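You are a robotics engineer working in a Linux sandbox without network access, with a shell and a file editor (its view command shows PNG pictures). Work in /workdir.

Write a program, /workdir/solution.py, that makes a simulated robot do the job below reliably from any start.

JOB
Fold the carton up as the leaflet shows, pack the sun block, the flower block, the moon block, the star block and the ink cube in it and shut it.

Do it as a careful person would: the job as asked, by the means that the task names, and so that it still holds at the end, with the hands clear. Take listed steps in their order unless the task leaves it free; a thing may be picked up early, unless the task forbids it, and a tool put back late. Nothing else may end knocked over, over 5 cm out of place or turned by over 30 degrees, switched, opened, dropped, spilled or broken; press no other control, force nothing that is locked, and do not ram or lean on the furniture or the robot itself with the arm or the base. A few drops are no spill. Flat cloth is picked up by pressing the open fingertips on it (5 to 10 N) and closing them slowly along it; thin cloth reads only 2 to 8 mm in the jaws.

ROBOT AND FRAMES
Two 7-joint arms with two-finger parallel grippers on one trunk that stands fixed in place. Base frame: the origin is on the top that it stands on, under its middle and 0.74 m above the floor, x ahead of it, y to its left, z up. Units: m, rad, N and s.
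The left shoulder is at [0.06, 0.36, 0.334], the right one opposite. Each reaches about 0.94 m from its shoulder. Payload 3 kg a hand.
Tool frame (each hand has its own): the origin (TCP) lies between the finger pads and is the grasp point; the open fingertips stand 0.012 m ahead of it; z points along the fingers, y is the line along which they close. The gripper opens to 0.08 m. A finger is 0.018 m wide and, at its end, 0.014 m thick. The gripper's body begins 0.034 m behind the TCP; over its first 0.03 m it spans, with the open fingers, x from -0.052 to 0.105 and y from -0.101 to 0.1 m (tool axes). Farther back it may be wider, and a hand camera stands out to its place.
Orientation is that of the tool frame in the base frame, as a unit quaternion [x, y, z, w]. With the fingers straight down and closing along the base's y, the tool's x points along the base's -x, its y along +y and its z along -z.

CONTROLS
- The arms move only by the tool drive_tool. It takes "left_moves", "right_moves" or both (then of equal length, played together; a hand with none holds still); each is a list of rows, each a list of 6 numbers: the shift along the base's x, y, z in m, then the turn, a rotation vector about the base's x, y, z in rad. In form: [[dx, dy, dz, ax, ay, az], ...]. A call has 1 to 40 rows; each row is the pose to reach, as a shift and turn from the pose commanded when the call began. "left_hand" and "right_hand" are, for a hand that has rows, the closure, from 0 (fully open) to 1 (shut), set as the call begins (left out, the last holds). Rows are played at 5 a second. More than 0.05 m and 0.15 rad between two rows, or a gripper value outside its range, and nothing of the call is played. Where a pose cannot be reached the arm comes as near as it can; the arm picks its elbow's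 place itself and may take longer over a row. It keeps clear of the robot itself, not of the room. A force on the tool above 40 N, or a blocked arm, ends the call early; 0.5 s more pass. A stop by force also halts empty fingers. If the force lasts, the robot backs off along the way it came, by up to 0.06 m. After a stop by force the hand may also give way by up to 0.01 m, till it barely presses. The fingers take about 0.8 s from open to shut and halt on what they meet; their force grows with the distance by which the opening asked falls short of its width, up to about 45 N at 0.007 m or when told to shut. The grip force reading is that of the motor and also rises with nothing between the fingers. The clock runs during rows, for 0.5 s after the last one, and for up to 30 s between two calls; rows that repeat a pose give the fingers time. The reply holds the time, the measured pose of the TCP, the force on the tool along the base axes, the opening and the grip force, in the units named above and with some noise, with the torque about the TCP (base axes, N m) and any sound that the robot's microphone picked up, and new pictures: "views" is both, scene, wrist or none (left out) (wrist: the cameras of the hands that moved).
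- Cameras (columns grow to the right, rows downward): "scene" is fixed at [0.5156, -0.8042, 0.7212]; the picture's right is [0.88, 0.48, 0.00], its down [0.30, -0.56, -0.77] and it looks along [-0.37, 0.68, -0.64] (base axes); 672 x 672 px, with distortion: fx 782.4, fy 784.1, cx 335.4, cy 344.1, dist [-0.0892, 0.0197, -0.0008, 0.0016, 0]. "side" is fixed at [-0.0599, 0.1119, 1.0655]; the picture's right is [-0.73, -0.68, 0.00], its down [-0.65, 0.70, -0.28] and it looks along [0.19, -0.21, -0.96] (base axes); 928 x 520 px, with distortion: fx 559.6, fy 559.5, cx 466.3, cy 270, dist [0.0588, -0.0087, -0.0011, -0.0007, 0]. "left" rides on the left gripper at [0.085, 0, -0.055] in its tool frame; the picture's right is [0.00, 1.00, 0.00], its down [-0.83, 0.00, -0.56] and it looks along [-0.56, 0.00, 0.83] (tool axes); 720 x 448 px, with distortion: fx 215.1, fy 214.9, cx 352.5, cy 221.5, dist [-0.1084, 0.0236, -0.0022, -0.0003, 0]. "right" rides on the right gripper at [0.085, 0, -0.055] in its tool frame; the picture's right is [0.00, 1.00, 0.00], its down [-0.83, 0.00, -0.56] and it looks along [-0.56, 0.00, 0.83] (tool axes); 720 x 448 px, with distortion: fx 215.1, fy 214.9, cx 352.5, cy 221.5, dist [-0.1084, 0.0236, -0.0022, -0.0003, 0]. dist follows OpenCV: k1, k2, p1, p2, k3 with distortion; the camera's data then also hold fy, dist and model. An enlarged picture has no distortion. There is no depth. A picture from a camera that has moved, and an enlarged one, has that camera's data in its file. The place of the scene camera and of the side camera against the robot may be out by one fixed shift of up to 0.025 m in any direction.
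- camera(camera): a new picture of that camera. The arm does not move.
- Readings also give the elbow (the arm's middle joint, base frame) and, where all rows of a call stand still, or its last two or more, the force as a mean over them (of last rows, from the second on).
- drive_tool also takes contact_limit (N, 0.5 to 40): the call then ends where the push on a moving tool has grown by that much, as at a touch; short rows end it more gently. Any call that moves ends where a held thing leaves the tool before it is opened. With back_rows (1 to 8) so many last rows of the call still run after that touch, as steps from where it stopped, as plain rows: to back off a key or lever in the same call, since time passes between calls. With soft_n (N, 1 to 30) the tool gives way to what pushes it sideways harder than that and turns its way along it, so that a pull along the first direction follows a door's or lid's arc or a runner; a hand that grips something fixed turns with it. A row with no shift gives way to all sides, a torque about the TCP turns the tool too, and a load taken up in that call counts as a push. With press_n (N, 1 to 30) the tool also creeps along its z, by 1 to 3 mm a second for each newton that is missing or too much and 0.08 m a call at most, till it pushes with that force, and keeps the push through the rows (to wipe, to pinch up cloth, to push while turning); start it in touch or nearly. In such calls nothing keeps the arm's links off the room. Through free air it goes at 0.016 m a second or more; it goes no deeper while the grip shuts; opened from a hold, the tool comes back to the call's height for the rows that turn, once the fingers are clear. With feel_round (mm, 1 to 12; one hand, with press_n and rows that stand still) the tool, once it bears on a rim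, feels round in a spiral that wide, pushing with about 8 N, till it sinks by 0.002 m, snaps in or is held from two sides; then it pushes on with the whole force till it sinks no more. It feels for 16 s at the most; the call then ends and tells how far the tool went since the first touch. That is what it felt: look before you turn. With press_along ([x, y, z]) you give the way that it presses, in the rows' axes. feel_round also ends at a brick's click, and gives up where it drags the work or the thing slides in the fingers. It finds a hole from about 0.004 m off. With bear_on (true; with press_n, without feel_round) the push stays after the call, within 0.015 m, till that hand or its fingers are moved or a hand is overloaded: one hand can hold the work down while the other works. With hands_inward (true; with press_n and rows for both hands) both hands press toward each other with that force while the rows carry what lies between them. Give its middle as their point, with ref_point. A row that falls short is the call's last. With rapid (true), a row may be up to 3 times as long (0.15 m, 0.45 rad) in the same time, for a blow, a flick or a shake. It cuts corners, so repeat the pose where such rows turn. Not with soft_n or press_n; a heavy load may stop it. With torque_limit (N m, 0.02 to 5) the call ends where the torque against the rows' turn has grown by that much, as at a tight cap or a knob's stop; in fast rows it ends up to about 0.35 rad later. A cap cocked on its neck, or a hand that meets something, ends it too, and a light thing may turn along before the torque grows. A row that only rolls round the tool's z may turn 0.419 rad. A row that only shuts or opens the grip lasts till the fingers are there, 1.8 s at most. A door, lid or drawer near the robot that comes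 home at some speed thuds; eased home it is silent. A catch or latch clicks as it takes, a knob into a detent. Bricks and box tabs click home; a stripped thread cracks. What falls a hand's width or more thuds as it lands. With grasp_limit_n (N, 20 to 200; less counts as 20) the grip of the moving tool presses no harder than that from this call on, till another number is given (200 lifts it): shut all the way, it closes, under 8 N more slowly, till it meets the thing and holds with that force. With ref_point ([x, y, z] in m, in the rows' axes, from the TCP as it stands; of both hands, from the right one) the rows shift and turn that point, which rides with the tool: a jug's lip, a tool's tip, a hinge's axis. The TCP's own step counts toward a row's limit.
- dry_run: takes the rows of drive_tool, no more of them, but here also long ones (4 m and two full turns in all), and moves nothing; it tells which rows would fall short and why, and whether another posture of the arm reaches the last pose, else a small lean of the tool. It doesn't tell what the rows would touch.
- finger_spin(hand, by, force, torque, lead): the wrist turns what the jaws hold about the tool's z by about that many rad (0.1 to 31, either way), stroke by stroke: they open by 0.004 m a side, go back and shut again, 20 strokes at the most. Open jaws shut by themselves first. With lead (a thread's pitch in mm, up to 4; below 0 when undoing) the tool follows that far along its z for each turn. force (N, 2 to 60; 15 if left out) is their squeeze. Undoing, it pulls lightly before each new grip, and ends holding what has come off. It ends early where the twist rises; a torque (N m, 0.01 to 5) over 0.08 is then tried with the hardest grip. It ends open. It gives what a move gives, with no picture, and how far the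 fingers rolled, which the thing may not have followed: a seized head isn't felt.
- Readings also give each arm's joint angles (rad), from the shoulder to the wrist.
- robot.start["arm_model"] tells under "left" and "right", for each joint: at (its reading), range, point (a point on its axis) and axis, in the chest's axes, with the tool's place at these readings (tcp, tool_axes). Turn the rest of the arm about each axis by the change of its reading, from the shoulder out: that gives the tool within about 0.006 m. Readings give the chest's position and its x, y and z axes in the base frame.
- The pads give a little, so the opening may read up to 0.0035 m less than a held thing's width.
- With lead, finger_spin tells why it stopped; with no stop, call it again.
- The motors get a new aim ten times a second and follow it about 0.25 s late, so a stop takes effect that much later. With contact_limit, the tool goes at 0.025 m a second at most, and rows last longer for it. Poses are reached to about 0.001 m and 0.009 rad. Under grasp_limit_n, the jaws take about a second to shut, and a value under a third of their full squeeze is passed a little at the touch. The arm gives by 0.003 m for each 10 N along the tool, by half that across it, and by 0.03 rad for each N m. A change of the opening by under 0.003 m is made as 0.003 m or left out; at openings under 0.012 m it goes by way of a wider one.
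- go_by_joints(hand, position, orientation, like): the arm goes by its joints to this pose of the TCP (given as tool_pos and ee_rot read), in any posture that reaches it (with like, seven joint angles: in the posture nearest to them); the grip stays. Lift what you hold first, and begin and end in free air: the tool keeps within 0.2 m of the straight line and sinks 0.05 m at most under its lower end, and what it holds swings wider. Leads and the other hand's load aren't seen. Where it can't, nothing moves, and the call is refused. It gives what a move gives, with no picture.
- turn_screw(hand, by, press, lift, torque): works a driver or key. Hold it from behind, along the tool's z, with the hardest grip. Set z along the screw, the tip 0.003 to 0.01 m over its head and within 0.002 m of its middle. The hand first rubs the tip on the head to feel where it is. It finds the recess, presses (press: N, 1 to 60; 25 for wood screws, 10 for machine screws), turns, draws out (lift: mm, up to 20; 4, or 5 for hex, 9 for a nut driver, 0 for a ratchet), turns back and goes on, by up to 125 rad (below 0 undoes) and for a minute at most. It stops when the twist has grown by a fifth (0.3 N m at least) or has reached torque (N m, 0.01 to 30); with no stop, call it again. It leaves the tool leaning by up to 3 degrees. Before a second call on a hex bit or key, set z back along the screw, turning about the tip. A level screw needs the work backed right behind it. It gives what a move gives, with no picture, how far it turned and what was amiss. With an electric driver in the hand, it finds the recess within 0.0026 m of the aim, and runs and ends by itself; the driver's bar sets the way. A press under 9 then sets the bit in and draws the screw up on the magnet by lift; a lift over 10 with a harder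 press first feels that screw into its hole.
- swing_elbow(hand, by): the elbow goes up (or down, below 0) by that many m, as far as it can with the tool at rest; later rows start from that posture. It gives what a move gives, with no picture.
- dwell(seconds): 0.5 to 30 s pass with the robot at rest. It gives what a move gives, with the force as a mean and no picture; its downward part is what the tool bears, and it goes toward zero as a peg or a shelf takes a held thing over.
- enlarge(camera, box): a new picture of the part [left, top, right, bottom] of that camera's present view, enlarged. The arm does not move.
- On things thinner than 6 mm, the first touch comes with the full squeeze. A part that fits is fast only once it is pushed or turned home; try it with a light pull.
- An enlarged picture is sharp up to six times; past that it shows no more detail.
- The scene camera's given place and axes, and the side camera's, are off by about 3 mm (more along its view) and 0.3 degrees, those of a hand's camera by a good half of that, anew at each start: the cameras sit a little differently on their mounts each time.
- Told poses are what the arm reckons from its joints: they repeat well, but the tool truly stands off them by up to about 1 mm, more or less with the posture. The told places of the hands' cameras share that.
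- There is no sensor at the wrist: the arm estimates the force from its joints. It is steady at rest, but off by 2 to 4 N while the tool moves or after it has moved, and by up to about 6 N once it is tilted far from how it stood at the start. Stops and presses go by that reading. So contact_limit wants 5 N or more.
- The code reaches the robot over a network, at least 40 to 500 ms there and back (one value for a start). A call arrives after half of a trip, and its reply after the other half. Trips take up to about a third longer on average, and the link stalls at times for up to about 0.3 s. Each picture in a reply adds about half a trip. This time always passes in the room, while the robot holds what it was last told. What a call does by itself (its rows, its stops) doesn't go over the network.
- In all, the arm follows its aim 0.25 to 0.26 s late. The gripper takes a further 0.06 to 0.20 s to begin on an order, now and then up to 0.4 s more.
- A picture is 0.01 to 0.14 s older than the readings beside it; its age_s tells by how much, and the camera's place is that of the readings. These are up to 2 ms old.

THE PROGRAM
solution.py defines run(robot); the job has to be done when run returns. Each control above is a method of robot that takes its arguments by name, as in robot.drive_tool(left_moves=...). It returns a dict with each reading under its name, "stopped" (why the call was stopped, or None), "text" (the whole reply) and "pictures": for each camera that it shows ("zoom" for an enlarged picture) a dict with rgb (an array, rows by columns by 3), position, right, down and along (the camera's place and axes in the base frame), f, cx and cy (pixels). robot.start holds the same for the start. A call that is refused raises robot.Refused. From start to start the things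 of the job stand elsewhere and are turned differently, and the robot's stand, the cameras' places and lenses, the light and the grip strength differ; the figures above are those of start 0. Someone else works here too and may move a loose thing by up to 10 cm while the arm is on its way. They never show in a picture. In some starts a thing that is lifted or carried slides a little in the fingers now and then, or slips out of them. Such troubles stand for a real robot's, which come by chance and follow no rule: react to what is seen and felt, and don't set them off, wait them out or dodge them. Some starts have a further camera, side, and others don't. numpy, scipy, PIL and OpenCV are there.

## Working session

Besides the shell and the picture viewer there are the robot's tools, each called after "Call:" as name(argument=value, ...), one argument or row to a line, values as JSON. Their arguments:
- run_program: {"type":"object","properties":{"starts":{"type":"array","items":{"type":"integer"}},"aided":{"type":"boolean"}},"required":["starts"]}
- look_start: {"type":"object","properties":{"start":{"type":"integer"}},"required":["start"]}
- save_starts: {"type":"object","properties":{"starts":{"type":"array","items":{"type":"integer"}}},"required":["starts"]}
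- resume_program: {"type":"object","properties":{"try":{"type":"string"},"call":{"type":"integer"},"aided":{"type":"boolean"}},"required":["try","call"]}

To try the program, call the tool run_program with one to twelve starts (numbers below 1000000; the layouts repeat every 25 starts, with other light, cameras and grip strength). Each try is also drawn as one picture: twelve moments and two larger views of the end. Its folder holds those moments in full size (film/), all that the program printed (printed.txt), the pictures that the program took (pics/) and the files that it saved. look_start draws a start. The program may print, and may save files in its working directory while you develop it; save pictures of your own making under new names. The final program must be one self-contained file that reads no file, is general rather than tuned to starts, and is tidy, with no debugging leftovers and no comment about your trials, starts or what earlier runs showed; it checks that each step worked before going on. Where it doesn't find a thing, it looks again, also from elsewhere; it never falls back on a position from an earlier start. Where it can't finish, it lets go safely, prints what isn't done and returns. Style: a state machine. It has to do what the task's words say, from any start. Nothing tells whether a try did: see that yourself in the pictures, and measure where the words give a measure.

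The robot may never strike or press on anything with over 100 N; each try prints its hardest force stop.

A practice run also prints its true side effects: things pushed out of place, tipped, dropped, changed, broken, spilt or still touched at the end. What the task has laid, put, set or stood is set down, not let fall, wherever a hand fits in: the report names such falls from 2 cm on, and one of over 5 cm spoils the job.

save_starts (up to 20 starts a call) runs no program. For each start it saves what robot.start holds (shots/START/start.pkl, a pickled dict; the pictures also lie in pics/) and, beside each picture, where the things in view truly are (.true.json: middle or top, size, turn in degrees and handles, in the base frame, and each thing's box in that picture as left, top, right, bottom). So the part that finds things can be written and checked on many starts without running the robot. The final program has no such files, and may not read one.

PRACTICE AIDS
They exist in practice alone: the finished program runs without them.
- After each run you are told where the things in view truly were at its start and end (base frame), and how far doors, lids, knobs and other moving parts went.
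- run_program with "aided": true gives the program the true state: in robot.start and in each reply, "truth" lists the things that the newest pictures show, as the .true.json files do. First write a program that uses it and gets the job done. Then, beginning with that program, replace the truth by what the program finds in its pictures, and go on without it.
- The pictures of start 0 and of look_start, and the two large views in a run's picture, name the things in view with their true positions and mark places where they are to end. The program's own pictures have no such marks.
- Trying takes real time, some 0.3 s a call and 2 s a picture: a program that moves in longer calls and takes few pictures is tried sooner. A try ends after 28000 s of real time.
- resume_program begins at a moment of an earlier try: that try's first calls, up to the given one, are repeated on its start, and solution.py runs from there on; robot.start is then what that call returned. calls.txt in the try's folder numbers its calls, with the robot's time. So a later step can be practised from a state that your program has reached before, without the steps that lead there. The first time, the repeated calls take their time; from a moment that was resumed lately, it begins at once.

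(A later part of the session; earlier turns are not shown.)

```bash
cd /workdir && cat src/c2_eyes.py && sed -n 150,269p src/c_model.py
```

```text
class Eyes:
    """Brings a camera over a thing and finds it; where that fails, it looks again from elsewhere and more widely."""

    DETOURS = {50: (30, -60, 20), 100: (40, 20, 70)}

    def __init__(self, arms, carton):
        self.arms = arms
        self.carton = carton
        self.tumbled = {}   # blocks that no longer show their picture, each with its place in the box once it is there

    def _stand(self, hand, pose, posture=None):
        aim = self.arms.aim[hand]
        if np.linalg.norm(aim.position - pose.position) > 15 or np.trace(aim.axes.T @ pose.axes) < 2.99:
            self.arms.rise(hand)
            self.arms.swing(hand, pose, posture)

    def _viewpoints(self, hand, pose, posture=None):
        """Stops at a viewpoint and then at others near it; yields how much farther to search from each."""
        self._stand(hand, pose, posture)
        yield 0
        for wider, detour in self.DETOURS.items():
            self.arms.move(hand, Pose(pose.position + detour, pose.axes))
            yield wider

    def survey(self):
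        """Finds the flat blank, mirrors the scene if its lid lies toward the left arm, and returns how far the table reaches."""
        arms, carton = self.arms, self.carton
        arms.go(**{hand: [Pose(np.array([x, pose.position[1], 400]), pose.axes) for x in (pose.position[0], 470)]
                   for hand, pose in arms.aim.items()})
        arms.calibrate()
        arms.swing("right", upright(350, -480, 400, 170))
        marks = carton.marks(500 * UP, carton.angle)
        for wider in self._viewpoints("left", Pose(np.array([250.0, 0, 400]), down(180, 20, 0))):
            found, ends = [], []
            for side in (-1, 1):
                area = block_of(Place(190, side * 190, 0), (-230 - wider, 230 + wider), (-320 - wider, 320 + wider), (0,))
                plan = Plan(arms.picture("left", area), area)
                place = plan.search(marks, Place(190, side * 130, 0), (150 + wider, 160 + wider), 180, 7.0)
                found.append((plan.quality(marks, place), place))
                ends.append(table_end(plan))
            quality, carton.place = max(found)
            if quality > 0.15:
                break
        if cos(carton.place.yaw) > 0:
            arms.swing("left", upright(350, 480, 400, 170))
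            arms.mirror()
            carton.place = Place(carton.place.x, -carton.place.y, 180 - carton.place.yaw)
        return max(ends)

    def leaflet(self):
        """Where the leaflet's foot is, or None if it does not stand ahead of the robot."""
        self.arms.rest("right")
        for wider in self._viewpoints("left", upright(440, -130, 420, 180)):
            area = block_of(Place(440, -130, 0), (-220 - wider, 300), (-480 - wider, 480 + wider), (0,))
            plan = Plan(self.arms.picture("left"), area, contrast=4)
            place = plan.search(LEAFLET_MARKS, Place(380, -130, 0), (130 + wider, 200 + wider), 25, 6.0)
            if plan.quality(LEAFLET_MARKS, place) > 0.35:
                return place
        return None

    def tray(self):
        """Where the tray is, and the blocks on it."""
        self.arms.rest("left")
        for wider in self._viewpoints("right", upright(200, 130, 200, 270)):
            area = block_of(Place(180, 160, 0), (-230 - wider, 230 + wider), (-130 - wider, 130 + wider), (0,))
            view = self.arms.picture("right", area)
            plan = Plan(view, area, contrast=4)
            place = plan.search(TRAY_MARKS, Place(180, 160, 0), 90 + wider, 25)
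            if plan.quality(TRAY_MARKS, place) > 0.36:
                return place, find_blocks(Plan(view, area, BLOCK_TOP))
        raise Trouble("the tray is not to be seen")

    def _fit(self, view, area, hinges, reach):
        """Fits the carton to a view, and leaves it as it was if the fit is poor."""
        carton = self.carton
        place, angle = carton.place, dict(carton.angle)
        if carton.find(Plan(view, area), hinges, reach) > 0.19:
            return True
        carton.place, carton.angle = place, angle
        return False

    def look(self, hinges=(), hand="left"):
        """Finds the carton and the angles of the named folds."""
        carton = self.carton
        for _ in range(3):
            guess = carton.place
            span = (-80 if carton.latched else -180, 80 if carton.angle["lid"] > 75 else 300)
            if hand == "left":
                self.arms.rest("right")
                x, y, _ = guess.point((0, np.mean(span), 0))
                pose = Pose(np.array([np.clip(x + 25, 240, 330), max(y, -150), 260]), down(180, 20, 0))
            else:
                pose = guess.tool((-15, 50, 260), 0)
            for wider in self._viewpoints(hand, pose):
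                area = block_of(guess, (-155 - wider, 155 + wider), (span[0] - wider, span[1] + wider), (0, 50))
                if self._fit(self.arms.picture(hand, area), area, hinges, 60 + wider):
                    break
            else:
                raise Trouble("the carton is not to be seen")
            if carton.place.near(guess, 30, 10):
                return

    def box_stayed(self):
        """Tells whether the open box is still where it was, by a look past the block in the right hand."""
        box = self.carton.place
        area = block_of(box, (-130, 130), (-120, 100), (0, 50))
        plan = Plan(self.arms.picture("right", area), area)
        return plan.search(self.carton.marks(box.local(plan.eye), self.carton.angle), box, 40, 8).near(box, 12, 5)

    def packed(self, lifted):
        """Finds the open box, and returns the blocks in it by name, placed in its own axes.

        Only blocks that have been lifted are sought; one of them may have slipped and no longer show its picture.
        """
        self.arms.rise("right", 75)
        if np.linalg.norm(self.carton.place.local(self.arms.aim["right"].position)[:2]) > 150:
            self.look((), "right")
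        guess = self.carton.place
        area = block_of(guess, (-110, 110), (-100, 100), (0, 50))
        self.arms.go(right=guess.tool((0, 45, 170), 90))
        view = self.arms.picture("right", area)
        if not (self._fit(view, area, (), 20) and self.carton.place.near(guess, 15, 6)):
            self.look((), "right")
            raise Trouble("the box has moved")
        box = self.carton.place
        seen = {name: box.relative(block) for name, block in find_blocks(Plan(view, area, BLOCK_TOP)).items() if name in lifted}
        inside = {name: block for name, block in (self.tumbled | seen).items()
                  if block and abs(block.x) < SIDE_HINGE and abs(block.y) < BACK_HINGE}
        for name in lifted:
            if name not in inside:
                quality, block = find_tumbled(view, box, (-79, 79), (-74, 66), inside.values())
                if quality > 0.59:
                    inside[name] = self.tumbled[name] = box.relative(block)
        return inside

    def block(self, name, lifted):
        """Finds a block and leaves the open right hand over it; the place that it returns is turned as the hand is."""
        arms, box, matches = self.arms, self.carton.place, []
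        for wider in self._viewpoints("right", upright(200, 170, 200, 270), "pick"):
            area = block_of(Place(190, 200, 0), (-210 - wider, 210 + wider), (-110 - 2 * wider, 110 + wider), (0, 25))
            view = arms.picture("right", area)
            blocks = find_blocks(Plan(view, area, BLOCK_TOP))
            if name in blocks:
                break
            if name in lifted:
                matches.append(find_tumbled(view, box, (-110, 130), (-240, -74), map(box.relative, blocks.values())))
        else:
            quality, blocks[name] = max(matches, default=(0, None))
            if quality < 0.52:
                raise Trouble(f"the {name} is not to be seen")
            self.tumbled[name] = None
        wall = [Place(*box.point((u, BLOCK / 2 - FRONT_HINGE, 0))[:2], box.yaw) for u in range(-70, 71, 20)]
        block = turned_for_grip(blocks.pop(name), [*blocks.values(), *wall])
        arms.go(right=block.tool((0, 0, 70), 0, pick_lean(block, box)), opening={"right": 48})
        area = block_of(block, (-50, 50), (-50, 50), (0, 25))
        close = find_blocks(Plan(arms.picture("right", area), area, BLOCK_TOP)).get(name, block)
        return close._replace(yaw=block.yaw + wrapped(close.yaw - block.yaw, 90))



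    def flap_crease(self):
        back, lid = self.angle["back wall"], self.angle["back wall"] + self.angle["lid"]
        return np.array([0, BACK_HINGE + WALL * cos(back) + LID * cos(lid), 1.5 + WALL * sin(back) + LID * sin(lid)])


def block_of(place, u, v, z):
    """The corners of a cuboid of a thing, given by the ranges of its three axes."""
    return place.point([[a, b, c] for a in u for b in v for c in z])


def outline(length, width, height, weights, spacing=5.0):
    return marks_along([(u * length / 2, v * width / 2, height) for u, v in ((1, 1), (-1, 1), (-1, -1), (1, -1), (1, 1))], weights, spacing)


def table_end(plan):
    """The x at which one sharp step in brightness runs right across a plan; infinite if the table goes on."""
    step = np.abs(np.median((plan.light[:, :-6] - plan.light[:, 6:]) * plan.seen[:, 3:-3], axis=0))
    step[:int(200 - plan.corner[0])] = 0
    return plan.corner[0] + step.argmax() + 3 if step.max() > 0.8 else np.inf


TRAY_MARKS = outline(*TRAY, (1, 0, 0))
LEAFLET_MARKS = marks_along([(up * sin(LEAFLET_LEAN), side * LEAFLET_WIDTH / 2, up * cos(LEAFLET_LEAN))
                             for up, side in ((200, 1), (0, 1), (0, -1), (200, -1))], (1, 0.3, 0))


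BLOCKS = ("sun block", "flower block", "moon block", "star block", "ink cube")
BLOCK, BLOCK_HEIGHT = 30.0, 20.0
BLOCK_TOP = BLOCK_HEIGHT + 3.5      # on the tray or in the box


def icon(name, yaw):
    """The picture on top of a block, 1 where it is printed, with a pixel to the mm."""
    size = 41 if name == "ink cube" else 29
    y, x = (np.mgrid[:3 * size, :3 * size] + 0.5) / 3 - size / 2
    radius, angle = np.hypot(x, y), np.degrees(np.arctan2(y, x)) - yaw

    def folded(count):
        part = wrapped(angle, 360 / count)
        return radius * cos(part), np.abs(radius * sin(part))

    along, across = folded({"sun block": 10, "moon block": 1, "ink cube": 4}.get(name, 5))
    printed = {"sun block": (radius < 5.5) | (np.abs(along - 9.4) < 2.2) & (across < 0.9),
               "flower block": (np.hypot(along - 6.7, across) < 4.3) & (radius > 3.3) | (radius < 2.2),
               "moon block": (radius < 11) & (np.hypot(along - 5.2, across) > 9.3),
               "star block": across < (11.7 - along) * 0.35,
               "ink cube": along < 15.5}[name]
    return blurred(cv2.resize(printed.astype(np.float32), (size, size), interpolation=cv2.INTER_AREA), 0.7)


def find_blocks(plan):
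    """The blocks that stand upright in a plan, by name."""
    matches = []
    red = cv2.morphologyEx(plan.red - plan.yellow, cv2.MORPH_CLOSE, disc(11))
    for name, period in zip(BLOCKS, (36, 72, 360, 72, 90)):
        image = red if name == "ink cube" else -plan.light - plan.yellow
        window = disc(len(icon(name, 0))).astype(np.float32)
        window /= window.sum()
        spread = np.sqrt(np.maximum(cv2.filter2D(image ** 2, -1, window) - cv2.filter2D(image, -1, window) ** 2, 0.18 ** 2))
        match = np.zeros_like(image)
        for yaw in np.arange(0, period, 9):
            pattern = icon(name, yaw) - (icon(name, yaw) * window).sum()
            match = np.maximum(match, cv2.filter2D(image, -1, pattern * window) / np.sqrt((pattern ** 2 * window).sum()) / spread)
        _, best, _, spot = cv2.minMaxLoc(match * plan.seen)
        matches.append((best, name, Place(*(spot + plan.corner), 0)))
    found = {}
    for best, name, spot in sorted(matches, reverse=True):
        if best > 0.8 and not any(spot.near(other, 20, 181) for other in found.values()):
            rim = outline(BLOCK, BLOCK, plan.height, (0.7 if name == "ink cube" else -0.3, 1, 0), 3)
            found[name] = plan.search(rim, spot, 1, 45, 1.0)
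    return found


def find_tumbled(view, box, u, v, others):
    """The best match, as quality and place, for a block that lies upside down or on a side.

    The ranges to search and the places of the other blocks are given in the box's axes.
    """
    plan = Plan(view, block_of(box, u, v, (BLOCK_TOP,)), BLOCK_TOP, darken_red=2)
    middle = Place(*box.point((np.mean(u), np.mean(v), 0))[:2], box.yaw)
    row, column = np.indices(plan.seen.shape)
    spots = box.local(np.dstack([column + plan.corner[0], row + plan.corner[1], 0 * row]))
    free = ((spots >= [u[0], v[0], 0]) & (spots <= [u[1], v[1], 0])).all(2)
    for other in others:
        free &= np.abs(other.local(spots)).max(2) > BLOCK / 2 + 3
    plan.edges *= free[..., None]
    matches = []
    for depth, height in ((BLOCK, BLOCK_HEIGHT), (BLOCK_HEIGHT, BLOCK)):
        rim = outline(BLOCK, depth, height + CARD / 2, (0, 1, 0), 2.5)
        place = plan.search(rim, middle, np.divide(free.shape[::-1], 2), 90, 2.0)
        matches.append((plan.support(rim, place)[0].mean(), place))
    return max(matches)


def room_to_grip(place, others):
    """The least gap between other blocks and a block with open fingers at its two sides."""
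    gaps = [100.0]
    for other in others:
        u, v, yaw = np.abs(place.relative(other))
        half = BLOCK / 2 * (abs(sin(yaw)) + abs(cos(yaw)))
        gaps += [max(u, v) - BLOCK / 2 - half, max(u - FINGER - 2.5, v - 38) - half]
    return min(gaps)


def pick_lean(block, box):
    """The wrist leans toward its camera, unless that would bring the camera down on the box."""
    return 12 if box.local([block.x, block.y, 0])[1] < -215 else 0


def turned_for_grip(block, others):
    """The block's place with the one of its four yaws that suits the right hand best.

    Far from the robot the fingers rather close across the tray, which keeps the hand's body off what stands behind it.
    """
    best = 270 if block.x < 210 else 180
    turns = [block._replace(yaw=azimuth + wrapped(block.yaw - azimuth, 90)) for azimuth in (180, 270)]
    return max(turns, key=lambda place: min(room_to_grip(place, others), 2) - abs(place.yaw - best) / 45)
```

```bash
cd /workdir && cat src/d_steps.py
```

```text
# ---------------------------------------------------------------- the job

SIDES_PLACE = Place(252, -120, 180)
EARS_PLACE = {FRONT: Place(260, -40, 180), BACK: Place(278, -12, 180)}
FRONT_PLACE = Place(262, -115, 180)
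WINGS_PLACE = Place(252, 55, 180)
ROCK_PLACE = Place(255, -40, 185)
PACK_PLACE = Place(280, -50, 195)
PACK_PLACE_AT_EDGE = Place(262, -25, 198)
TRAY_ASIDE = Place(193, 212, 0)
LEAFLET_ASIDE_X = 440.0
BOX_END_X = 192.0
SPOTS = ((0, 36), (-28, 0), (28, 0), (-28, -36), (28, -36))
SIDE_HAND = {NEAR: "left", FAR: "right"}
CREASE_TIME = 10.0  # seconds for which a fold is held beyond its angle

Pair = namedtuple("Pair", "names hinge length v opening lean overfold rest")
SIDE_PAIR = Pair(SIDES, SIDE_HINGE, WALL, 20, 48, 0, 141, 80)
WING_PAIR = Pair(WINGS, WING_HINGE, WING, 200, 16, 4, 162, 90)


def free_spot(packed):
    """A spot on the floor of the box with room for a block and the fingers, as near as may be to the first free one of SPOTS."""
    def merit(spot):
        detour = min(8 * index + np.hypot(spot[0] - u, spot[1] - v) for index, (u, v) in enumerate(SPOTS))
        return 20 * min(room_to_grip(Place(*spot, 90), packed), 3) - detour

    return max(((u, v) for u in range(-32, 33, 2) for v in range(-40, 41, 2)), key=merit)


class Hands:
    """The moves that fold and pack the carton. Each acts on the carton where it was last seen."""

    def __init__(self, arms, carton):
        self.arms = arms
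        self.carton = carton
        self.table_end = np.inf
        self.lid_creased = False

    @property
    def pack_place(self):
        return PACK_PLACE if PACK_PLACE.x + 60 < self.table_end else PACK_PLACE_AT_EDGE

    def at(self, *args, **kwargs):
        return self.carton.place.tool(*args, **kwargs)

    # -- making room

    def slide_leaflet(self, now, goal):
        """Takes the leaflet by a top corner, so that the wrist keeps off what is behind it, and slides it."""
        def grip(place):
            reach = LEAFLET_SLOPE - 25
            spot = place.point((reach * sin(LEAFLET_LEAN) + 2, LEAFLET_WIDTH / 2 - 28, reach * cos(LEAFLET_LEAN)))
            axes = place.axes @ turn((cos(LEAFLET_LEAN), 0, -sin(LEAFLET_LEAN)), -55) @ down(90, LEAFLET_LEAN, 0)
            return Pose(spot - TIP * axes[:, 2], axes)

        def clear(pose):
            back = pose.position - 55 * pose.axes[:, 2]
            return [Pose(back, pose.axes), Pose(back + [-60, 20, 70], pose.axes)]

        arms = self.arms
        beside, above = clear(grip(now))
        arms.arrive("left", above, 40)
        arms.go(left=beside)
        if not arms.go(left=grip(now), step=8, contact_limit=8):
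            raise Trouble("the fingers met the leaflet too early")
        arms.grasp("left", 0.5, 10)
        arms.go(left=grip(goal), step=6, swivel=2, hold=1, contact_limit=12)
        arms.jaws("left", 40)
        arms.go(left=clear(arms.aim["left"]), step=15)

    def slide_tray(self, now, goal, blocks):
        """Takes the tray by its rim, between the blocks, and slides it over the table."""
        taken = [now.local([block.x, block.y, 0])[:2] for block in blocks]
        along = max(range(-40, 100, 5), key=lambda u: min(
            [45, *(np.linalg.norm(spot - [u, -TRAY[1] / 2 + 8]) for spot in taken)]) - abs(u - 30) / 20)

        def grip(place, z=5.5):
            return place.tool((along, -TRAY[1] / 2 + 1.5, z), 0)

        arms = self.arms
        arms.arrive("right", grip(now, 32), 18)
        if not arms.go(right=grip(now), step=5, contact_limit=6):
            raise Trouble("the fingers met something on the tray")
        arms.grasp("right", 0.5, 10)
        arms.go(right=grip(goal), step=8, swivel=2, hold=1)
        arms.jaws("right", 18)

    def drag_blank(self, goal):
        """Presses on the flat blank and drags it toward a place.

        Fingers that are pushed ahead dig in, so they trail behind the wrist and never move away from their arm's base.
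        """
        def reach(hand, point):
            return np.linalg.norm(point[:2] - ARM_BASE[hand])

        now, arms = self.carton.place, self.arms
        spot = max(-106, goal.x - self.table_end + 18), -58, 0
        start, end = now.point(spot), goal.point(spot)
        hand = min(HANDS if reach("right", start) > 350 else ["left"], key=lambda hand: reach(hand, end) - reach(hand, start))
        end[:2] = ARM_BASE[hand] + (end[:2] - ARM_BASE[hand]) * min(1, (reach(hand, start) + 3) / reach(hand, end))
        lean = 26 if end[0] > start[0] else 0

        def fingers(point, yaw, z):
            return Place(*point[:2], yaw).tool((0, 0, z), 0, lean, 180, (-FINGER, 0))

        # The fingers creep on the card, so they go a little farther than the blank is to go.
        end += (end - start) * (0.04 + 2 / max(10, np.linalg.norm(end - start)))
        twist = wrapped(goal.yaw - now.yaw)
        arms.rest(*set(HANDS) - {hand})
        arms.arrive(hand, fingers(start, now.yaw, 12), FULLY_OPEN)
        arms.move(hand, fingers(start, now.yaw, -3), step=2, hold=2)
        arms.move(hand, fingers(end, now.yaw + 1.1 * twist + np.clip(twist, -3, 3), -3), step=3.5, swivel=1.5, hold=2, contact_limit=24)
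        dragged = Place(*arms.aim[hand].position[:2], bearing(arms.aim[hand].axes[:, 1]) + 90)
        self.carton.place = Place(*dragged.point(np.negative(spot))[:2], dragged.yaw)
        arms.move(hand, raised(arms.aim[hand], 10), step=4)

    def take_wall(self, v, lean=0, toward=None, z=32, posture=None):
        """Pinches the far wall with the right hand; returns the grip's pose as a function of place and height."""
        def grip(place, height=z, u=-SIDE_HINGE):
            return place.tool((u, v, height), 90, lean, toward)

        place, slant = self.carton.place, 35 * cos(self.carton.angle["far side"])
        self.arms.arrive("right", grip(place, 70, -SIDE_HINGE - slant), 30, posture)
        if not self.arms.go(right=grip(place, z, -SIDE_HINGE - slant), step=8, contact_limit=8):
            raise Trouble("a finger came down on the side wall")
        self.arms.grasp("right", 0.5, 8, grip(place))
        return grip

    def carry(self, goal):
        grip = self.take_wall(20)
        self.arms.go(right=grip(goal, 33), step=10, swivel=3, hold=1)
        self.carton.place = goal
        self.arms.jaws("right", 30)

    # -- side walls and lid wings

    def fold_pair(self, pair, goal=None):
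        """Folds up two flaps that lie flat opposite each other, one hand at each."""
        arms, edge = self.arms, pair.hinge + pair.length
        table = {NEAR: 0.0, FAR: 0.0}

        def finger(side, u, z, lean=0.0):
            return self.at((side * u, pair.v, z + table[side]), 0, lean, 0 if side == NEAR else 180, (-side * FINGER, 0))

        def both(points, step, lead=0.0, **options):
            """Under load the far arm yields upward and the near one downward, which `lead` makes up for."""
            arms.go(**{hand: [finger(side, u, z + side * lead * min(1, z / 10), lean) for u, z, lean in points]
                       for side, hand in SIDE_HAND.items()}, step=step, hold=1, **options)

        def one(side, points, step):
            arms.move(SIDE_HAND[side], [finger(side, *point) for point in points], step=step, hold=1)

        def span():
            return np.linalg.norm(arms.pose("left").position - arms.pose("right").position)

        def on_edge(angle, bite, lean):
            reach = pair.length - bite
            return pair.hinge + reach * cos(angle) + 0.7 * sin(angle), max(0.5, reach * sin(angle) - 4.5), lean

        def under(angle, bite):
            return (pair.hinge + pair.length * cos(angle) + 1.5 * sin(angle) - bite,
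                    min(pair.length - 9, pair.length * sin(angle) - 10), pair.lean)

        def over(angle):
            reach = pair.length - 10
            return (pair.hinge + reach * cos(angle) + 1.5 * sin(angle), 1.5 + reach * sin(angle) - 1.5 * cos(angle),
                    np.interp(angle, [90, 140], [pair.lean, 15]))

        arms.arrive("left", finger(NEAR, 115, 125), pair.opening, "squeeze near")
        arms.arrive("right", finger(FAR, 135, 125), pair.opening, "squeeze far")
        both([(edge + 6, 35, 0), (edge + 6, 4, 0)], 20)
        both([(edge + 6, -2, 0)], 0.5, contact_limit=30)
        table = {side: arms.pose(hand).position[2] - TIP for side, hand in SIDE_HAND.items()}

        # Between the fingers the edges centre the blank, and they rise with them.
        both([(edge + 6, 0.3, -3), (edge + 2, 0.3, -3), (edge, 0, -3), (edge - 2, -0.3, -3), (edge - 2, 6, -3)], 3)
        if goal:
            self.carton.place = goal
            arms.go(left=finger(NEAR, edge - 2, 6, -3), right=finger(FAR, edge - 2, 6, -3), step=8, swivel=2, hold=1)
        both([(edge - 2, 15.5, -3)], 3, lead=1.5)
        flat = span()
        for bite in (6, 8, 10, 12, 13.5):
            both([(edge - bite, 15.5, -3)], 2, lead=1.5)
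            if flat - span() > 5:
                break
        else:
            both([(edge - 2, 10, -3), (edge + 6, 4, -3)], 3)
            raise Trouble("the flaps did not give at their creases")

        # Taken anew from lower down, both are creased halfway, so that a finger fits under each.
        arms.wait(2)
        both([(edge - 4, 11, -3), (edge + 2, 7, -3), (edge + 4, 4, -3), (edge + 4, 0.5, -3)], 3)
        both([on_edge(*point) for point in ((8, 2, -3), (12, 4, -3), (18, 6, -3), (24, 6, -3),
                                            (30, 5, -2), (37, 5, 0), (45, 5, 2))], 3, lead=1)
        arms.wait(2)
        both([on_edge(35, 4, 2), on_edge(28, 2, 2), on_edge(22, 0, 2), on_edge(20, -5, 2),
              (edge + 4, 4, 2), (edge - 2.5, 6, 2)], 5)

        # One after the other is folded well past upright, against the other hand.
        # Beyond the table's edge the far finger reaches below the crease, so that the blank cannot tip.
        overhangs = self.carton.place.x + pair.hinge > self.table_end + 10
        foot = (pair.hinge, -4) if overhangs else (pair.hinge + 3, 8)
        for side in (FAR, NEAR):
            one(side, [under(*point) for point in ((27, 3), (32, 4), (38, 4), (45, 3), (55, 2), (65, 2), (75, 2), (90, 2))], 5)
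            one(side, [over(angle) for angle in np.linspace(105, pair.overfold, 6)], 7)
            arms.wait(CREASE_TIME)
            one(side, [over(angle) for angle in np.linspace(pair.overfold - 15, 95, 5)]
                + [(pair.hinge + 14, pair.length - 9, pair.lean)], 10)
            if side == FAR:
                one(side, [(pair.hinge + 14, 20, 10), (pair.hinge + 14, foot[1], 18), (*foot, 18)], 7)
        self.carton.angle.update(dict.fromkeys(pair.names, pair.rest))
        arms.go(left=finger(NEAR, 100, 80), right=finger(FAR, 100, 80, 10))

    # -- ears

    def ear_pose(self, side, end, angle, off=0.0, lift=0.0):
        """Shut fingers against the outside of an ear that stands at an angle; end is -1 in front and 1 behind."""
        along = np.array([-side * sin(angle), end * cos(angle), 0])
        outward = np.array([side * cos(angle), end * sin(angle), 0])
        azimuth = end * side * np.clip(angle, 0 if end > 0 else 12 if side == NEAR else 30, 180 if side == NEAR else 50)
        back = np.interp(angle, [0, 45, 90], (23, 17, 10) if end > 0 else (12, 6, 0)) if side == NEAR else 0
        lean = 4 * outward - back * along
        axes = down(azimuth, np.linalg.norm(lean), bearing(lean))
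        corners = SHUT_FINGERS @ axes.T
        height = 20 - corners[:, 2].min()
        corners = corners[corners[:, 2] + height < 50]
        depth = corners @ outward
        contact = np.average(corners, 0, np.exp(-depth / 1.5))
        spot = [side * 82, end * 68, height + lift] + (40 - contact @ along) * along + (1.5 + off - depth.min()) * outward
        place = self.carton.place
        return Pose(place.point(spot), place.axes @ axes)

    def fold_ears(self, end, sides):
        """One hand folds the ears of one end while the other holds the blank down at the other end."""
        arms = self.arms
        folder, holder = ("left", "right") if end < 0 else ("right", "left")
        spot, azimuth, posture = ((-38, 143), 90, "hold lid") if end < 0 else ((0, -140), -110, "hold front")
        arms.rest(folder)
        arms.arrive(holder, self.at((*spot, 8), azimuth), 56, posture)
        arms.move(holder, self.at((*spot, -3), azimuth), step=2, hold=1)
        for side in sides:
            def pose(angle, **more):
                return self.ear_pose(side, end, angle, **more)

            off = 14 + 75 * max(0.0, cos(self.carton.angle[SIDE_NAME[side]]) - 0.1) + (10 if side == NEAR and end > 0 else 0)
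            arms.arrive(folder, pose(0, off=off, lift=42), 0, EARS[end][side] if side == NEAR else None)
            arms.move(folder, pose(0, off=off), step=15)
            arms.move(folder, [pose(angle) for angle in np.linspace(0, 156, 15)], step=10, hold=1)
            arms.wait(CREASE_TIME)
            arms.move(folder, [pose(angle) for angle in np.linspace(146, 80, 6)]
                      + [pose(75, off=4), pose(75, off=4, lift=42)], step=12)
            self.carton.angle[EARS[end][side]] = 88
        if end > 0:
            above, *push = (self.at((u, 50, z), 170, 15, 270) for u, z in ((116, 64), (116, 38), (91, 38), (104, 38), (104, 64)))
            arms.swing("right", raised(above, 70), "near wall")
            arms.go(right=[above, *push], step=12)
        arms.move(holder, raised(arms.aim[holder], 60))

    # -- front wall

    def on_inner_wall(self, u, angle):
        """A point near the end of the inner wall, bent by an angle over the upright front wall."""
        return u, -FRONT_HINGE + 42 * sin(angle) - 1.5 * cos(angle), 50 + 42 * cos(angle) + 1.5 * sin(angle)

    def straddle(self, v, z, y, lean=0):
        """The left hand across the front wall, with the point that is y behind the middle of its fingers at (v, z)."""
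        return self.at((10, v, z), 0, lean, -90, (0, -y))

    def hold_for_front(self, z):
        """The right hand takes the carton to where the front wall is folded; returns its grip as a function of height."""
        grip = self.take_wall(44, 25, 90, posture="hold wall")
        self.arms.go(right=grip(FRONT_PLACE, z), step=8, swivel=3, hold=1)
        self.carton.place = FRONT_PLACE
        return lambda height: grip(FRONT_PLACE, height)

    def raise_front(self):
        """Creases the front wall upright and the inner wall over the ears, and lets them spring back halfway."""
        arms = self.arms

        def under(angle, bite, lean):
            return self.at((-55, -FRONT_HINGE - FRONT_LENGTH * cos(angle) - 1.5 * sin(angle) + 12 * sin(lean) + bite,
                            1.5 + FRONT_LENGTH * sin(angle) - 12 * cos(lean)), -90, lean, -90, (-FINGER, 0))

        def creasing(angle):
            return self.at(self.on_inner_wall(-45, angle), -90, 3 + angle / 6, -90, (-FINGER, 0))

        # The right hand lifts the carton a little, so that a left finger gets under the front edge.
        grip = self.hold_for_front(46)
        arms.arrive("left", under(9, -14, 15), 0, "raise front")
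        arms.go(left=under(9, 3.5, 15), step=3, hold=1)
        arms.go(left=[under(13, 4, 15), under(18, 4, 15)], right=[grip(38), grip(29.5)], step=3, hold=1)
        arms.go(left=[under(*point) for point in ((25, 3, 15), (32, 3, 15), (40, 3, 15), (50, 2, 12), (60, 2, 8),
                                                  (70, 1, 5), (75, 1, 4), (80, 1, 3), (85, 1, 3), (90, 0, 3))], step=4, hold=1)
        arms.go(left=[creasing(angle) for angle in (5, 15, 30, 45, 60, 75, 90)], step=5, hold=1)
        arms.wait(5)
        arms.go(left=[creasing(angle) for angle in (70, 50, 30, 10)] + [under(angle, -3, 10) for angle in (80, 65, 50)], step=12)
        arms.go(left=raised(under(50, -20, 10), 30), right=grip(31.5))
        self.carton.angle.update({"front wall": 50, "wall top": 30, "inner wall": 30})

    def roll_front(self):
        """Rolls the inner wall over the ears: the open left hand pushes it in with one finger and straddles both walls."""
        arms, gap = self.arms, 46
        outside = gap / 2 + FINGER_END
        arms.swing("left", self.straddle(-125, 110, outside), "roll front")
        arms.move("left", self.straddle(-125, 85, outside, 6), gap)
        if self.carton.angle["inner wall"] < 60:
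            arms.go(left=[self.straddle(-108, 78, outside, 12), self.straddle(-85, 87, outside, 15)]
                    + [self.straddle(*self.on_inner_wall(0, angle)[1:], outside, lean)
                       for angle, lean in ((15, 18), (30, 22), (45, 28), (52, 34))], step=8)
        else:
            arms.go(left=[self.straddle(v, z, -gap / 2, 36) for v, z in ((-140, 60), (-114, 38), (-98, 41))], step=8)

        # The wall is set upright while the inner wall still slopes upward, or that would drag an ear in with it.
        arms.go(left=[self.straddle(v, z, -gap / 2, lean) for v, z, lean in
                      ((-85, 46, 36), (-74.5, 44, 36), (-74, 42, 24), (-74, 38, 12), (-74, 21, 12))], step=4, swivel=4, hold=3)
        arms.move("right", raised(arms.aim["right"], 1.5), 32, hold=3)
        arms.go(right=[self.at((-SIDE_HINGE, 60, 66), 90, 25, 90), self.at((-125, 90, 90), 90, 15, 90)])
        self.carton.angle.update({"front wall": 55, "wall top": 40, "inner wall": 70})

    def latch_front(self):
        """Works the inner wall upright by squeezes, and with the fingers still round it presses on its top with the palm.

        With the fingers close to the wall the palm drives the tabs into their slots; as they part it rolls the top flat.
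        """
        def fingers(gap, z):
            return self.straddle(-74.4, z, -max(gap, 3 * CARD) / 2)

        def press(gap, z, seconds, parting=0):
            arms.move("left", fingers(gap, 11), gap, hold=4)
            arms.move("left", fingers(gap + parting, z), gap + parting, step=1.2, hold=2, contact_limit=34)
            arms.wait(seconds)
            arms.go(left=fingers(gap + parting, 11), step=3, hold=1)

        arms = self.arms
        for gap, z in ((36, 25), (28, 21), (22, 17)):
            arms.move("left", fingers(gap, z), gap, step=5, hold=2)
        for _ in range(14):
            arms.move("left", fingers(28, 11), 28, step=5, hold=2)
            arms.move("left", fingers(0, 12), 0, hold=5)
            if arms.opening("left") > 11:
                continue
            for gap in (13, 7, 13):
                if arms.clicks < 2:
                    press(gap, -2, 3)
            press(22, -4, 5, parting=8)
            if arms.clicks >= 2:
                break
        arms.move("left", self.straddle(-69, 14, 0), 50, hold=3)
        arms.go(left=self.straddle(-69, 80, 0))

    # -- back wall and lid flap

    def fold_back(self):
        """Creases the back wall by rocking the box back onto it, while the lid lies on the table."""
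        arms = self.arms
        grip = self.take_wall(-33, 33, 270, 31, "rock")
        level, hinge = grip(ROCK_PLACE), ROCK_PLACE.point((0, BACK_HINGE, 1.5))

        def rocked(angle):
            tilt = turn(ROCK_PLACE.axes[:, 0], -angle)
            return Pose(hinge + tilt @ (level.position - hinge), tilt @ level.axes)

        arms.go(right=[rocked(angle) for angle in np.linspace(0, 75, 12)], step=12, hold=2)
        arms.wait(CREASE_TIME)
        arms.go(right=[rocked(angle) for angle in np.linspace(68, 0, 11)], step=15, hold=2)
        self.carton.place = self.pack_place
        self.carton.angle["back wall"] = 28
        arms.go(right=grip(self.carton.place), step=10, swivel=3, hold=1)
        arms.jaws("right", 28)

    def fold_flap(self):
        """Takes the flap at the end of the raised lid and turns it about its crease."""
        arms = self.arms
        crease = self.carton.flap_crease()
        slope = self.carton.angle["back wall"] + self.carton.angle["lid"] + self.carton.angle["flap"]

        def grip(angle, reach=15):
            return self.at((-25, crease[1] + reach * cos(angle), crease[2] + reach * sin(angle)), 0, 90 - angle, 90)

        first, last = max(slope, 62), self.carton.angle["back wall"] + self.carton.angle["lid"] + 117
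        arms.swing("right", grip(90, 90), "flap")
        arms.move("right", grip(first, 65), FULLY_OPEN)
        arms.go(right=grip(first), step=15)
        arms.grasp("right", 0.5, 8)
        arms.go(right=[grip(angle) for angle in np.linspace(first, last, 13)[1:]], swivel=5, hold=1)
        arms.wait(CREASE_TIME)
        arms.go(right=[grip(angle) for angle in np.linspace(last, last - 43, 5)[1:]], swivel=5, hold=1)
        self.carton.angle["flap"] = 68
        arms.jaws("right", 56)
        arms.go(right=grip(last - 43, 70))

    # -- blocks

    def fetch(self, block, spot):
        """Picks up a block and holds it over a spot of the box."""
        arms, box = self.arms, self.carton.place
        by_tray = abs(block.y - TRAY_ASIDE.y) < TRAY[1]
        grip = block.tool((0, 0, 12 if by_tray else 8), 0, pick_lean(block, box))
        arms.move("right", raised(grip, 24), 48)
        if not arms.go(right=grip, step=8, contact_limit=8):
            raise Trouble("a finger came down on a block")
        arms.grasp("right", 15, 45)

        # The block stays low until it has to pass over the front wall.
        way = [raised(grip, 26), self.at((spot[0], -116, 38), 90, 12), self.at((spot[0], -104, 76), 90, 12)]
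        if box.local(grip.position)[1] > -150:
            way = [raised(grip, 66)]
        arms.go(right=[*way, self.at((*spot, 76), 90, 12)], step=24)

    def set_down(self, spot):
        arms = self.arms
        arms.go(right=self.at((*spot, 44), 90, 12), step=16)
        arms.go(right=self.at((*spot, 11.5), 90, 12), step=5, hold=1, contact_limit=12)
        if arms.pose("right").position[2] > TIP + BLOCK_TOP + CARD:
            raise Trouble("the block came down on something")
        arms.jaws("right", 38)
        arms.go(right=self.at((*spot, 62), 90, 12))
        arms.lift_elbows("right")

    # -- lid

    def shut(self):
        """The right hand brings the lid down; the left keeps the box from sliding and then tucks the flap in."""
        arms = self.arms

        def behind(angle, u, gap=0):
            reach = WALL + LID
            return self.at((u, BACK_HINGE + reach * cos(angle) + 11 + gap, reach * sin(angle) - 16.5), 90)

        def on_lid(angle, reach=40, lean=10, u=-20):
            return self.at((u, BACK_HINGE - reach * cos(angle) + 1.5 * sin(angle), 50.4 + reach * sin(angle) + 1.5 * cos(angle)),
                           90, lean, 90, (-FINGER, 0))

        def stop(v, z):
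            return self.at((-105, v, z), 270, 12, 270, (-FINGER, 0))

        def tuck(v, z, u=15):
            return self.at((u, v, z), 270, 8, 270, (-FINGER, 0))

        # A straight lid is raised by its end; one that has sprung open again is pushed just above its crease.
        slope = self.carton.angle["back wall"]
        way = [behind(slope, -40, 14), *(behind(angle, np.interp(angle, [60, 80], [-40, -30])) for angle in np.linspace(slope, 88, 7)),
               *(on_lid(*point) for point in ((86, 115, 12, -30), (78, 105, 15, -30), (74, 88, 15, -30), (67, 84, 15, -30),
                                              (60, 78, 15, -25), (55, 60, 14)))]
        if self.lid_creased:
            way = [self.at((-20, 190, 80), 90, 12)]
        arms.park_left()
        arms.arrive("right", self.at((-45, 100, 215), 90), 44, "lid")
        arms.go(right=[self.at((-45, 250, 160), 90), way.pop(0)])
        arms.rest("left")
        arms.swing("left", stop(-60, 160), "stop")
        arms.move("left", stop(-88, 62), FULLY_OPEN)
        if not arms.go(left=stop(-88, 22), step=5, contact_limit=10):
            raise Trouble("a finger came down on the front wall")
        arms.go(left=stop(-74.5, 22), step=7, hold=1)
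        arms.go(right=[*way, on_lid(53, 40, 12)], step=10, hold=1)
        self.lid_creased = True
        arms.go(right=[on_lid(angle) for angle in (47, 42, 35, 30)], step=5, hold=1)
        arms.go(left=[stop(-92, 24), stop(-108, 67)], step=10, hold=1)
        arms.go(right=[on_lid(25), on_lid(20)], step=5, hold=1)
        arms.swing("left", tuck(-108, 70, -20), "tuck")
        arms.move("left", tuck(-95, 67), 64)
        arms.go(left=tuck(-58, 67), step=4, hold=1)

        # The left finger stays until the end of the flap is well below the top of the front wall.
        arms.go(right=[on_lid(angle) for angle in (17, 14, 11, 8, 6)], step=1.5, hold=2,
                left=[tuck(v, z) for v, z in ((-59, 63), (-59, 60), (-60, 58), (-61.5, 58), (-63, 58))])
        arms.go(left=[tuck(-100, 66), tuck(-115, 80, -10)], step=10)
        self.carton.angle.update({"back wall": 89, "lid": 92, "flap": 88})
        if arms.go(right=[on_lid(4), on_lid(0)], step=2, hold=1, contact_limit=20):
            arms.wait(CREASE_TIME)
        arms.go(right=[on_lid(10), self.at((-25, 90, 120), 90)], step=10)

    def push_box(self, by):
        """Pushes the shut box toward the robot with open fingers against its far wall."""
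        def fingers(u, z=15):
            return self.at((u, 0, z), 0, 15, 180, (FINGER, 0))

        wall = -SIDE_HINGE - 1.5
        self.arms.arrive("right", fingers(wall - 10, 70), FULLY_OPEN)
        self.arms.go(right=fingers(wall - 10), step=15)
        self.arms.go(right=fingers(wall + by), step=6, hold=1)
        self.arms.go(right=[fingers(wall + by - 10), fingers(wall + by - 10, 70)], step=15)
        self.carton.place = Place(*self.carton.place.point((by, 0, 0))[:2], self.carton.place.yaw)
```

```bash
cd /workdir && cp -r src bak/src_124 && cat src/a_base.py src/b_view.py src/c_model.py src/c2_eyes.py src/d_steps.py src/e_job.py > solution.py && python3 -m py_compile solution.py && python3 -m pyflakes solution.py 2>&1 | head; wc solution.py; cat src/a_base.py
```

```text
python3.13: No module named pyflakes
 1626  9676 80210 solution.py
"""Folds a mailer carton, packs five blocks in it and shuts it.

Lengths are in mm and angles in degrees. All work is planned with the lid lying
toward the right arm; where it lies the other way, the whole scene is mirrored.

Carton axes: the origin is the middle of the base, v runs toward the lid and u
along the hinges of the front and the back. "Near" is the side wall at +u, which
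faces the robot, and "far" is the one at -u.
"""
import re
from collections import Counter, namedtuple
from contextlib import suppress

import cv2
import numpy as np
from scipy.spatial.transform import Rotation

UP = np.array([0.0, 0.0, 1.0])
HANDS = ("left", "right")
ARM_BASE = {"left": np.array([60.0, 360.0]), "right": np.array([60.0, -360.0])}
TIP = 13.1          # the fingertips stand this far ahead of the TCP
FINGER = 9.5        # half the width of a finger
FINGER_END = 14.0   # thickness of a finger at its end
FULLY_OPEN = 80.0

# Joint angles from which a move keeps clear of the other arm, the mast and the joints' limits.
POSTURES = {
    "squeeze near": [1.0, 0.2, 0.4, 2.4, -0.15, 0.6, 1.55],
    "squeeze far": [0.0, -0.1, 0.6, 2.7, 0.1, 0.5, 0.5],
    "hold lid": [0.2, -0.35, 0.6, 3.0, 0.45, 0.5, -1.2],
    "hold front": [0.3, -0.3, 0.6, 3.0, 0.4, 0.5, -1.35],
    "near front ear": [1.8, -0.25, -0.5, 2.9, -0.35, 0.7, 1.35],
    "near back ear": [0.55, -0.4, 0.8, 2.9, 0.1, 0.9, 1.2],
    "near wall": [0.5, -0.2, 0.8, 2.8, 0.1, 0.7, -1.8],
    "hold wall": [0.8, 0.0, 0.0, 2.7, 1.1, 0.4, -2.0],
    "raise front": [1.2, -0.1, -0.4, 2.9, 0.6, 0.2, -1.3],
    "roll front": [1.5, 0.0, -0.4, 2.9, 0.2, 0.2, 0.9],
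    "rock": [0.2, 0.5, 0.9, 2.2, -0.7, 1.3, -0.2],
    "flap": [1.0, -0.6, -0.7, 2.9, -0.6, 0.8, 0.5],
    "pick": [0.3, 0.35, 1.1, 2.2, -0.45, 0.85, 0.05],
    "lid": [-0.3, -0.5, 1.0, 2.8, 0.6, 0.7, -1.6],
    "stop": [0.3, -0.1, 0.5, 2.7, 0.4, 0.4, -0.9],
    "tuck": [0.6, 0.1, 0.4, 2.9, 0.3, 0.0, -0.6],
}

Pose = namedtuple("Pose", "position axes")
Grip = namedtuple("Grip", "width taken_at")


class Trouble(Exception):
    """A step cannot go on as planned."""


# ---------------------------------------------------------------- geometry

def sin(degrees):
    return np.sin(np.radians(degrees))


def cos(degrees):
    return np.cos(np.radians(degrees))


def bearing(vector):
    return np.degrees(np.arctan2(vector[1], vector[0]))


def wrapped(degrees, period=360):
    return (degrees + period / 2) % period - period / 2


def turn(axis, degrees):
    axis = np.asarray(axis, float)
    return cv2.Rodrigues(axis / np.linalg.norm(axis) * np.radians(degrees))[0]


def down(azimuth, lean=0.0, toward=None):
    """Tool axes with the fingers down and the camera toward an azimuth; the wrist may lean toward another."""
    toward = azimuth if toward is None else toward
    upright = turn(UP, azimuth) @ np.diag([1.0, -1.0, -1.0])
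    return turn([-sin(toward), cos(toward), 0], lean) @ upright


def upright(x, y, z, azimuth):
    return Pose(np.array([x, y, z], float), down(azimuth))


def raised(pose, by):
    return Pose(pose.position + by * UP, pose.axes)


class Place(namedtuple("Place", "x y yaw")):
    """Where a thing lies on the table, and with that its own axes u, v, z."""

    @property
    def axes(self):
        return turn(UP, self.yaw)

    def point(self, local):
        return np.asarray(local, float) @ self.axes.T + [self.x, self.y, 0.0]

    def local(self, point):
        return (np.asarray(point, float) - [self.x, self.y, 0.0]) @ self.axes

    def relative(self, other):
        """Another place, told in this one's axes."""
        return Place(*self.local([other.x, other.y, 0])[:2], other.yaw - self.yaw)

    def tool(self, local, azimuth, lean=0.0, toward=None, touch=(0.0, 0.0)):
        """The pose that brings the point `touch` (tool x, y) of the fingertips to a point of the thing."""
        axes = down(self.yaw + azimuth, lean, None if toward is None else self.yaw + toward)
        return Pose(self.point(local) - axes @ [*touch, TIP], axes)

    def near(self, other, distance, angle):
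        return np.hypot(self.x - other.x, self.y - other.y) < distance and abs(wrapped(self.yaw - other.yaw)) < angle


# ---------------------------------------------------------------- the robot

class Arms:
    """The robot in mm and degrees, seen in a mirror if `mirrored` is set."""

    REST = {"left": upright(380, 300, 330, 170), "right": upright(350, -480, 330, 170)}
    PARK = upright(330, 660, 360, 228)
    CLEAR = 140.0       # above this height a hand may swing by its joints
    OVER_LID = 260.0    # the same, where it may have to pass a raised lid

    def __init__(self, robot):
        self.robot = robot
        self.reply = robot.start
        self.mirrored = False
        self.clicks = 0
        self.held = {}      # for each hand that holds something, its Grip
        self.aim = {hand: self.pose(hand) for hand in HANDS}
        self.cameras = {}

    def calibrate(self):
        """Finds how each hand's camera sits on its mount; the fingertips have to be in plain view."""
        for hand in HANDS:
            view, pose = View(self.robot.camera(camera=hand)["pictures"][hand]), self.pose(hand)
            self.cameras[hand] = view, pose, mount_error(view, pose, self.opening(hand))

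    def mirror(self):
        self.mirrored = not self.mirrored
        self.aim = {hand: self.pose(hand) for hand in HANDS}

    def _real(self, hand):
        return HANDS[1 - HANDS.index(hand)] if self.mirrored else hand

    @property
    def _flip(self):
        return np.diag([1.0, -1.0 if self.mirrored else 1.0, 1.0])

    def _call(self, control, **arguments):
        try:
            self.reply = control(**arguments)
        except self.robot.Refused as refusal:
            raise Trouble(str(refusal)) from refusal
        self.clicks += self.reply.get("heard", "").count("click")

    def pose(self, hand):
        name, flip = self._real(hand), self._flip
        axes = Rotation.from_quat(self.reply[name + "_ee_rot"]).as_matrix()
        return Pose(flip @ self.reply[name + "_tool_pos"] * 1000, flip @ axes @ flip)

    def opening(self, hand):
        return self.reply[self._real(hand) + "_opening"] * 1000

    def force(self, hand):
        return self._flip @ self.reply[self._real(hand) + "_wrist_force"]

    def go(self, left=None, right=None, step=30.0, hold=0, opening=None, swivel=7.5, **options):
        """Moves one hand or both in straight lines through a pose or a list of poses.

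        A row is `step` long and turns by `swivel` at the most, and `hold` rows stand still at the end.
        Returns False if a contact_limit ended the move.
        """
        ways = {hand: way if isinstance(way, list) else [way]
                for hand, way in zip(HANDS, (left, right)) if way is not None}
        rows = self._rows(ways, step, swivel)
        rows += rows[-1:] * hold
        setbacks = 0
        while rows:
            self._play(rows[:40], opening or {}, options)
            stopped, short = self.reply["stopped"], re.search(r"out of reach.*?row (\d+)", self.reply["text"])
            self.aim.update({hand: self.pose(hand) for hand in ways} if stopped or short else rows[:40][-1])
            if any(self.opening(hand) < grip.width / 2 for hand, grip in self.held.items()):
                raise Trouble("what was held slipped from the fingers")
            if stopped and "left the tool" not in stopped:
                if "contact_limit" in options:
                    return False
                raise Trouble(stopped)
            if not (stopped or short):
                rows = rows[40:]
                continue
            setbacks += 1
            if setbacks > 2:
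                raise Trouble(stopped or "a pose was out of reach")
            if short:
                self.lift_elbows(*ways)
            done = max(0, int((short or re.search(r"row (\d+)", stopped + " row 1"))[1]) - 1)
            rows = self._rows({hand: [row[hand] for row in rows[done:]] for hand in ways}, step, swivel)
        return True

    def _play(self, rows, opening, options):
        flip, call = self._flip, dict(options)
        for hand in rows[0]:
            start = self.aim[hand]
            call[self._real(hand) + "_moves"] = [
                [*(flip @ (row[hand].position - start.position) / 1000).tolist(),
                 *Rotation.from_matrix(flip @ row[hand].axes @ start.axes.T @ flip).as_rotvec().tolist()]
                for row in rows]
            if hand in opening:
                call[self._real(hand) + "_hand"] = 1 - float(opening[hand]) / FULLY_OPEN
                self.held.pop(hand, None)
        self._call(self.robot.drive_tool, **call)

    def _rows(self, ways, step, swivel):
        rows, last = [], {hand: self.aim[hand] for hand in ways}
        for index in range(max(map(len, ways.values()))):
            goal = {hand: way[min(index, len(way) - 1)] for hand, way in ways.items()}
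            shift = {hand: goal[hand].position - last[hand].position for hand in ways}
            twist = {hand: Rotation.from_matrix(goal[hand].axes @ last[hand].axes.T).as_rotvec() for hand in ways}
            count = max(1, *(np.linalg.norm(shift[hand]) / step for hand in ways),
                        *(np.degrees(np.linalg.norm(twist[hand])) / swivel for hand in ways))
            for share in np.linspace(0, 1, int(np.ceil(count - 1e-6)) + 1)[1:]:
                rows.append({hand: Pose(last[hand].position + share * shift[hand],
                                        Rotation.from_rotvec(share * twist[hand]).as_matrix() @ last[hand].axes)
                             for hand in ways})
            last = goal
        return rows

    def move(self, hand, way, opening=None, **options):
        return self.go(**{hand: way}, opening=None if opening is None else {hand: opening}, **options)

    def jaws(self, hand, opening):
        """Sets the fingers, waits for them and returns the opening that they reached."""
        self.move(hand, self.aim[hand], opening, hold=4)
        return self.opening(hand)

    def grasp(self, hand, least, most, pose=None):
        """Shuts the fingers, on the way to a pose if one is given, on something of a width between two limits."""
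        self.move(hand, pose or self.aim[hand], 0, hold=5)
        if not least < self.opening(hand) < most:
            raise Trouble("the fingers missed what they were to hold")
        self.held[hand] = Grip(self.opening(hand), self.aim[hand])

    def swing(self, hand, pose, posture=None):
        """Goes to a pose in free air by the joints, with the elbow straight up unless a posture is named."""
        side = 1 if hand == "right" else -1
        heading = bearing(pose.position[:2] - ARM_BASE[hand])
        roll = wrapped(side * (heading - bearing(pose.axes[:, 0]) + 180) + 45) - 45
        like = POSTURES[posture] if posture else np.radians([side * heading, 0, 0, 145, 0, 40, roll]).tolist()
        flip = self._flip
        self._call(self.robot.go_by_joints, hand=self._real(hand), position=(flip @ pose.position / 1000).tolist(),
                   orientation=Rotation.from_matrix(flip @ pose.axes @ flip).as_quat().tolist(), like=like)
        if self.reply["stopped"]:
            self.aim[hand] = self.pose(hand)
            raise Trouble(self.reply["stopped"])
        self.aim[hand] = pose

    def rise(self, hand, height=CLEAR):
        lack = height - self.aim[hand].position[2]
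        if lack > 5:
            self.move(hand, raised(self.aim[hand], lack), step=40)

    def arrive(self, hand, pose, opening=None, posture=None):
        """Comes down to a pose from above."""
        self.rise(hand)
        self.swing(hand, raised(pose, max(0.0, self.CLEAR - pose.position[2])), posture)
        self.move(hand, pose, opening, hold=2)

    def rest(self, *hands):
        for hand in hands:
            if np.linalg.norm(self.aim[hand].position - self.REST[hand].position) > 5:
                self.rise(hand)
                self.swing(hand, self.REST[hand])

    def park_left(self):
        """Swings the left arm far aside, which leaves the whole table to the right one."""
        if self.aim["left"] is not self.PARK:
            self.rest("left")
            self.swing("left", self.PARK)

    def lift_elbows(self, *hands):
        for hand in hands:
            self._call(self.robot.swing_elbow, hand=self._real(hand), by=0.15)

    def wait(self, seconds):
        self._call(self.robot.dwell, seconds=seconds)

    def back_off(self):
        """Returns a block that is still held to where it was taken, lets go of everything and takes the hands away."""
        blocks = {hand: grip.taken_at for hand, grip in self.held.items() if self.opening(hand) > 15}
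        self.held.clear()
        for hand, home in blocks.items():
            with suppress(Trouble):
                self.rise(hand, home.position[2] + 70)
                self.move(hand, raised(home, 70))
            with suppress(Trouble):
                self.move(hand, raised(self.aim[hand], home.position[2] - self.aim[hand].position[2]), step=5, contact_limit=8)
        busy = [hand for hand in HANDS if self.aim[hand].position[2] < 300]
        for hand in busy:
            with suppress(Trouble):
                self.jaws(hand, min(FULLY_OPEN, self.opening(hand) + 20))
                pose = self.aim[hand]
                self.move(hand, Pose(pose.position - 45 * pose.axes[:, 2], pose.axes), step=12)
        for hand in 2 * busy[::-1]:
            with suppress(Trouble):
                self.rise(hand, self.OVER_LID)
            with suppress(Trouble):
                self.rest(hand)

    def picture(self, hand, points=None):
        """A picture of a hand's camera, enlarged on some points if they are given."""
        name, now = self._real(hand), self.pose(hand)
        first, then, shift = self.cameras[name]
        if points is None:
            return View(self.robot.camera(camera=name)["pictures"][name], self._flip, shift)
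        height, width = first.rgb.shape[:2]
        pixels = first.project((points - now.position) @ now.axes @ self._flip @ then.axes.T + then.position)
        low, high = np.clip([pixels.min(0), pixels.max(0)], 0, [width, height])
        half = np.array([width, height]) / 2 * max(0.2, *((high - low) / [width, height]))
        middle = np.clip((low + high) / 2, half, [width, height] - half)
        box = np.r_[middle - half, middle + half].round().astype(int).tolist()
        return View(self.robot.enlarge(camera=name, box=box)["pictures"]["zoom"], self._flip, shift)
```

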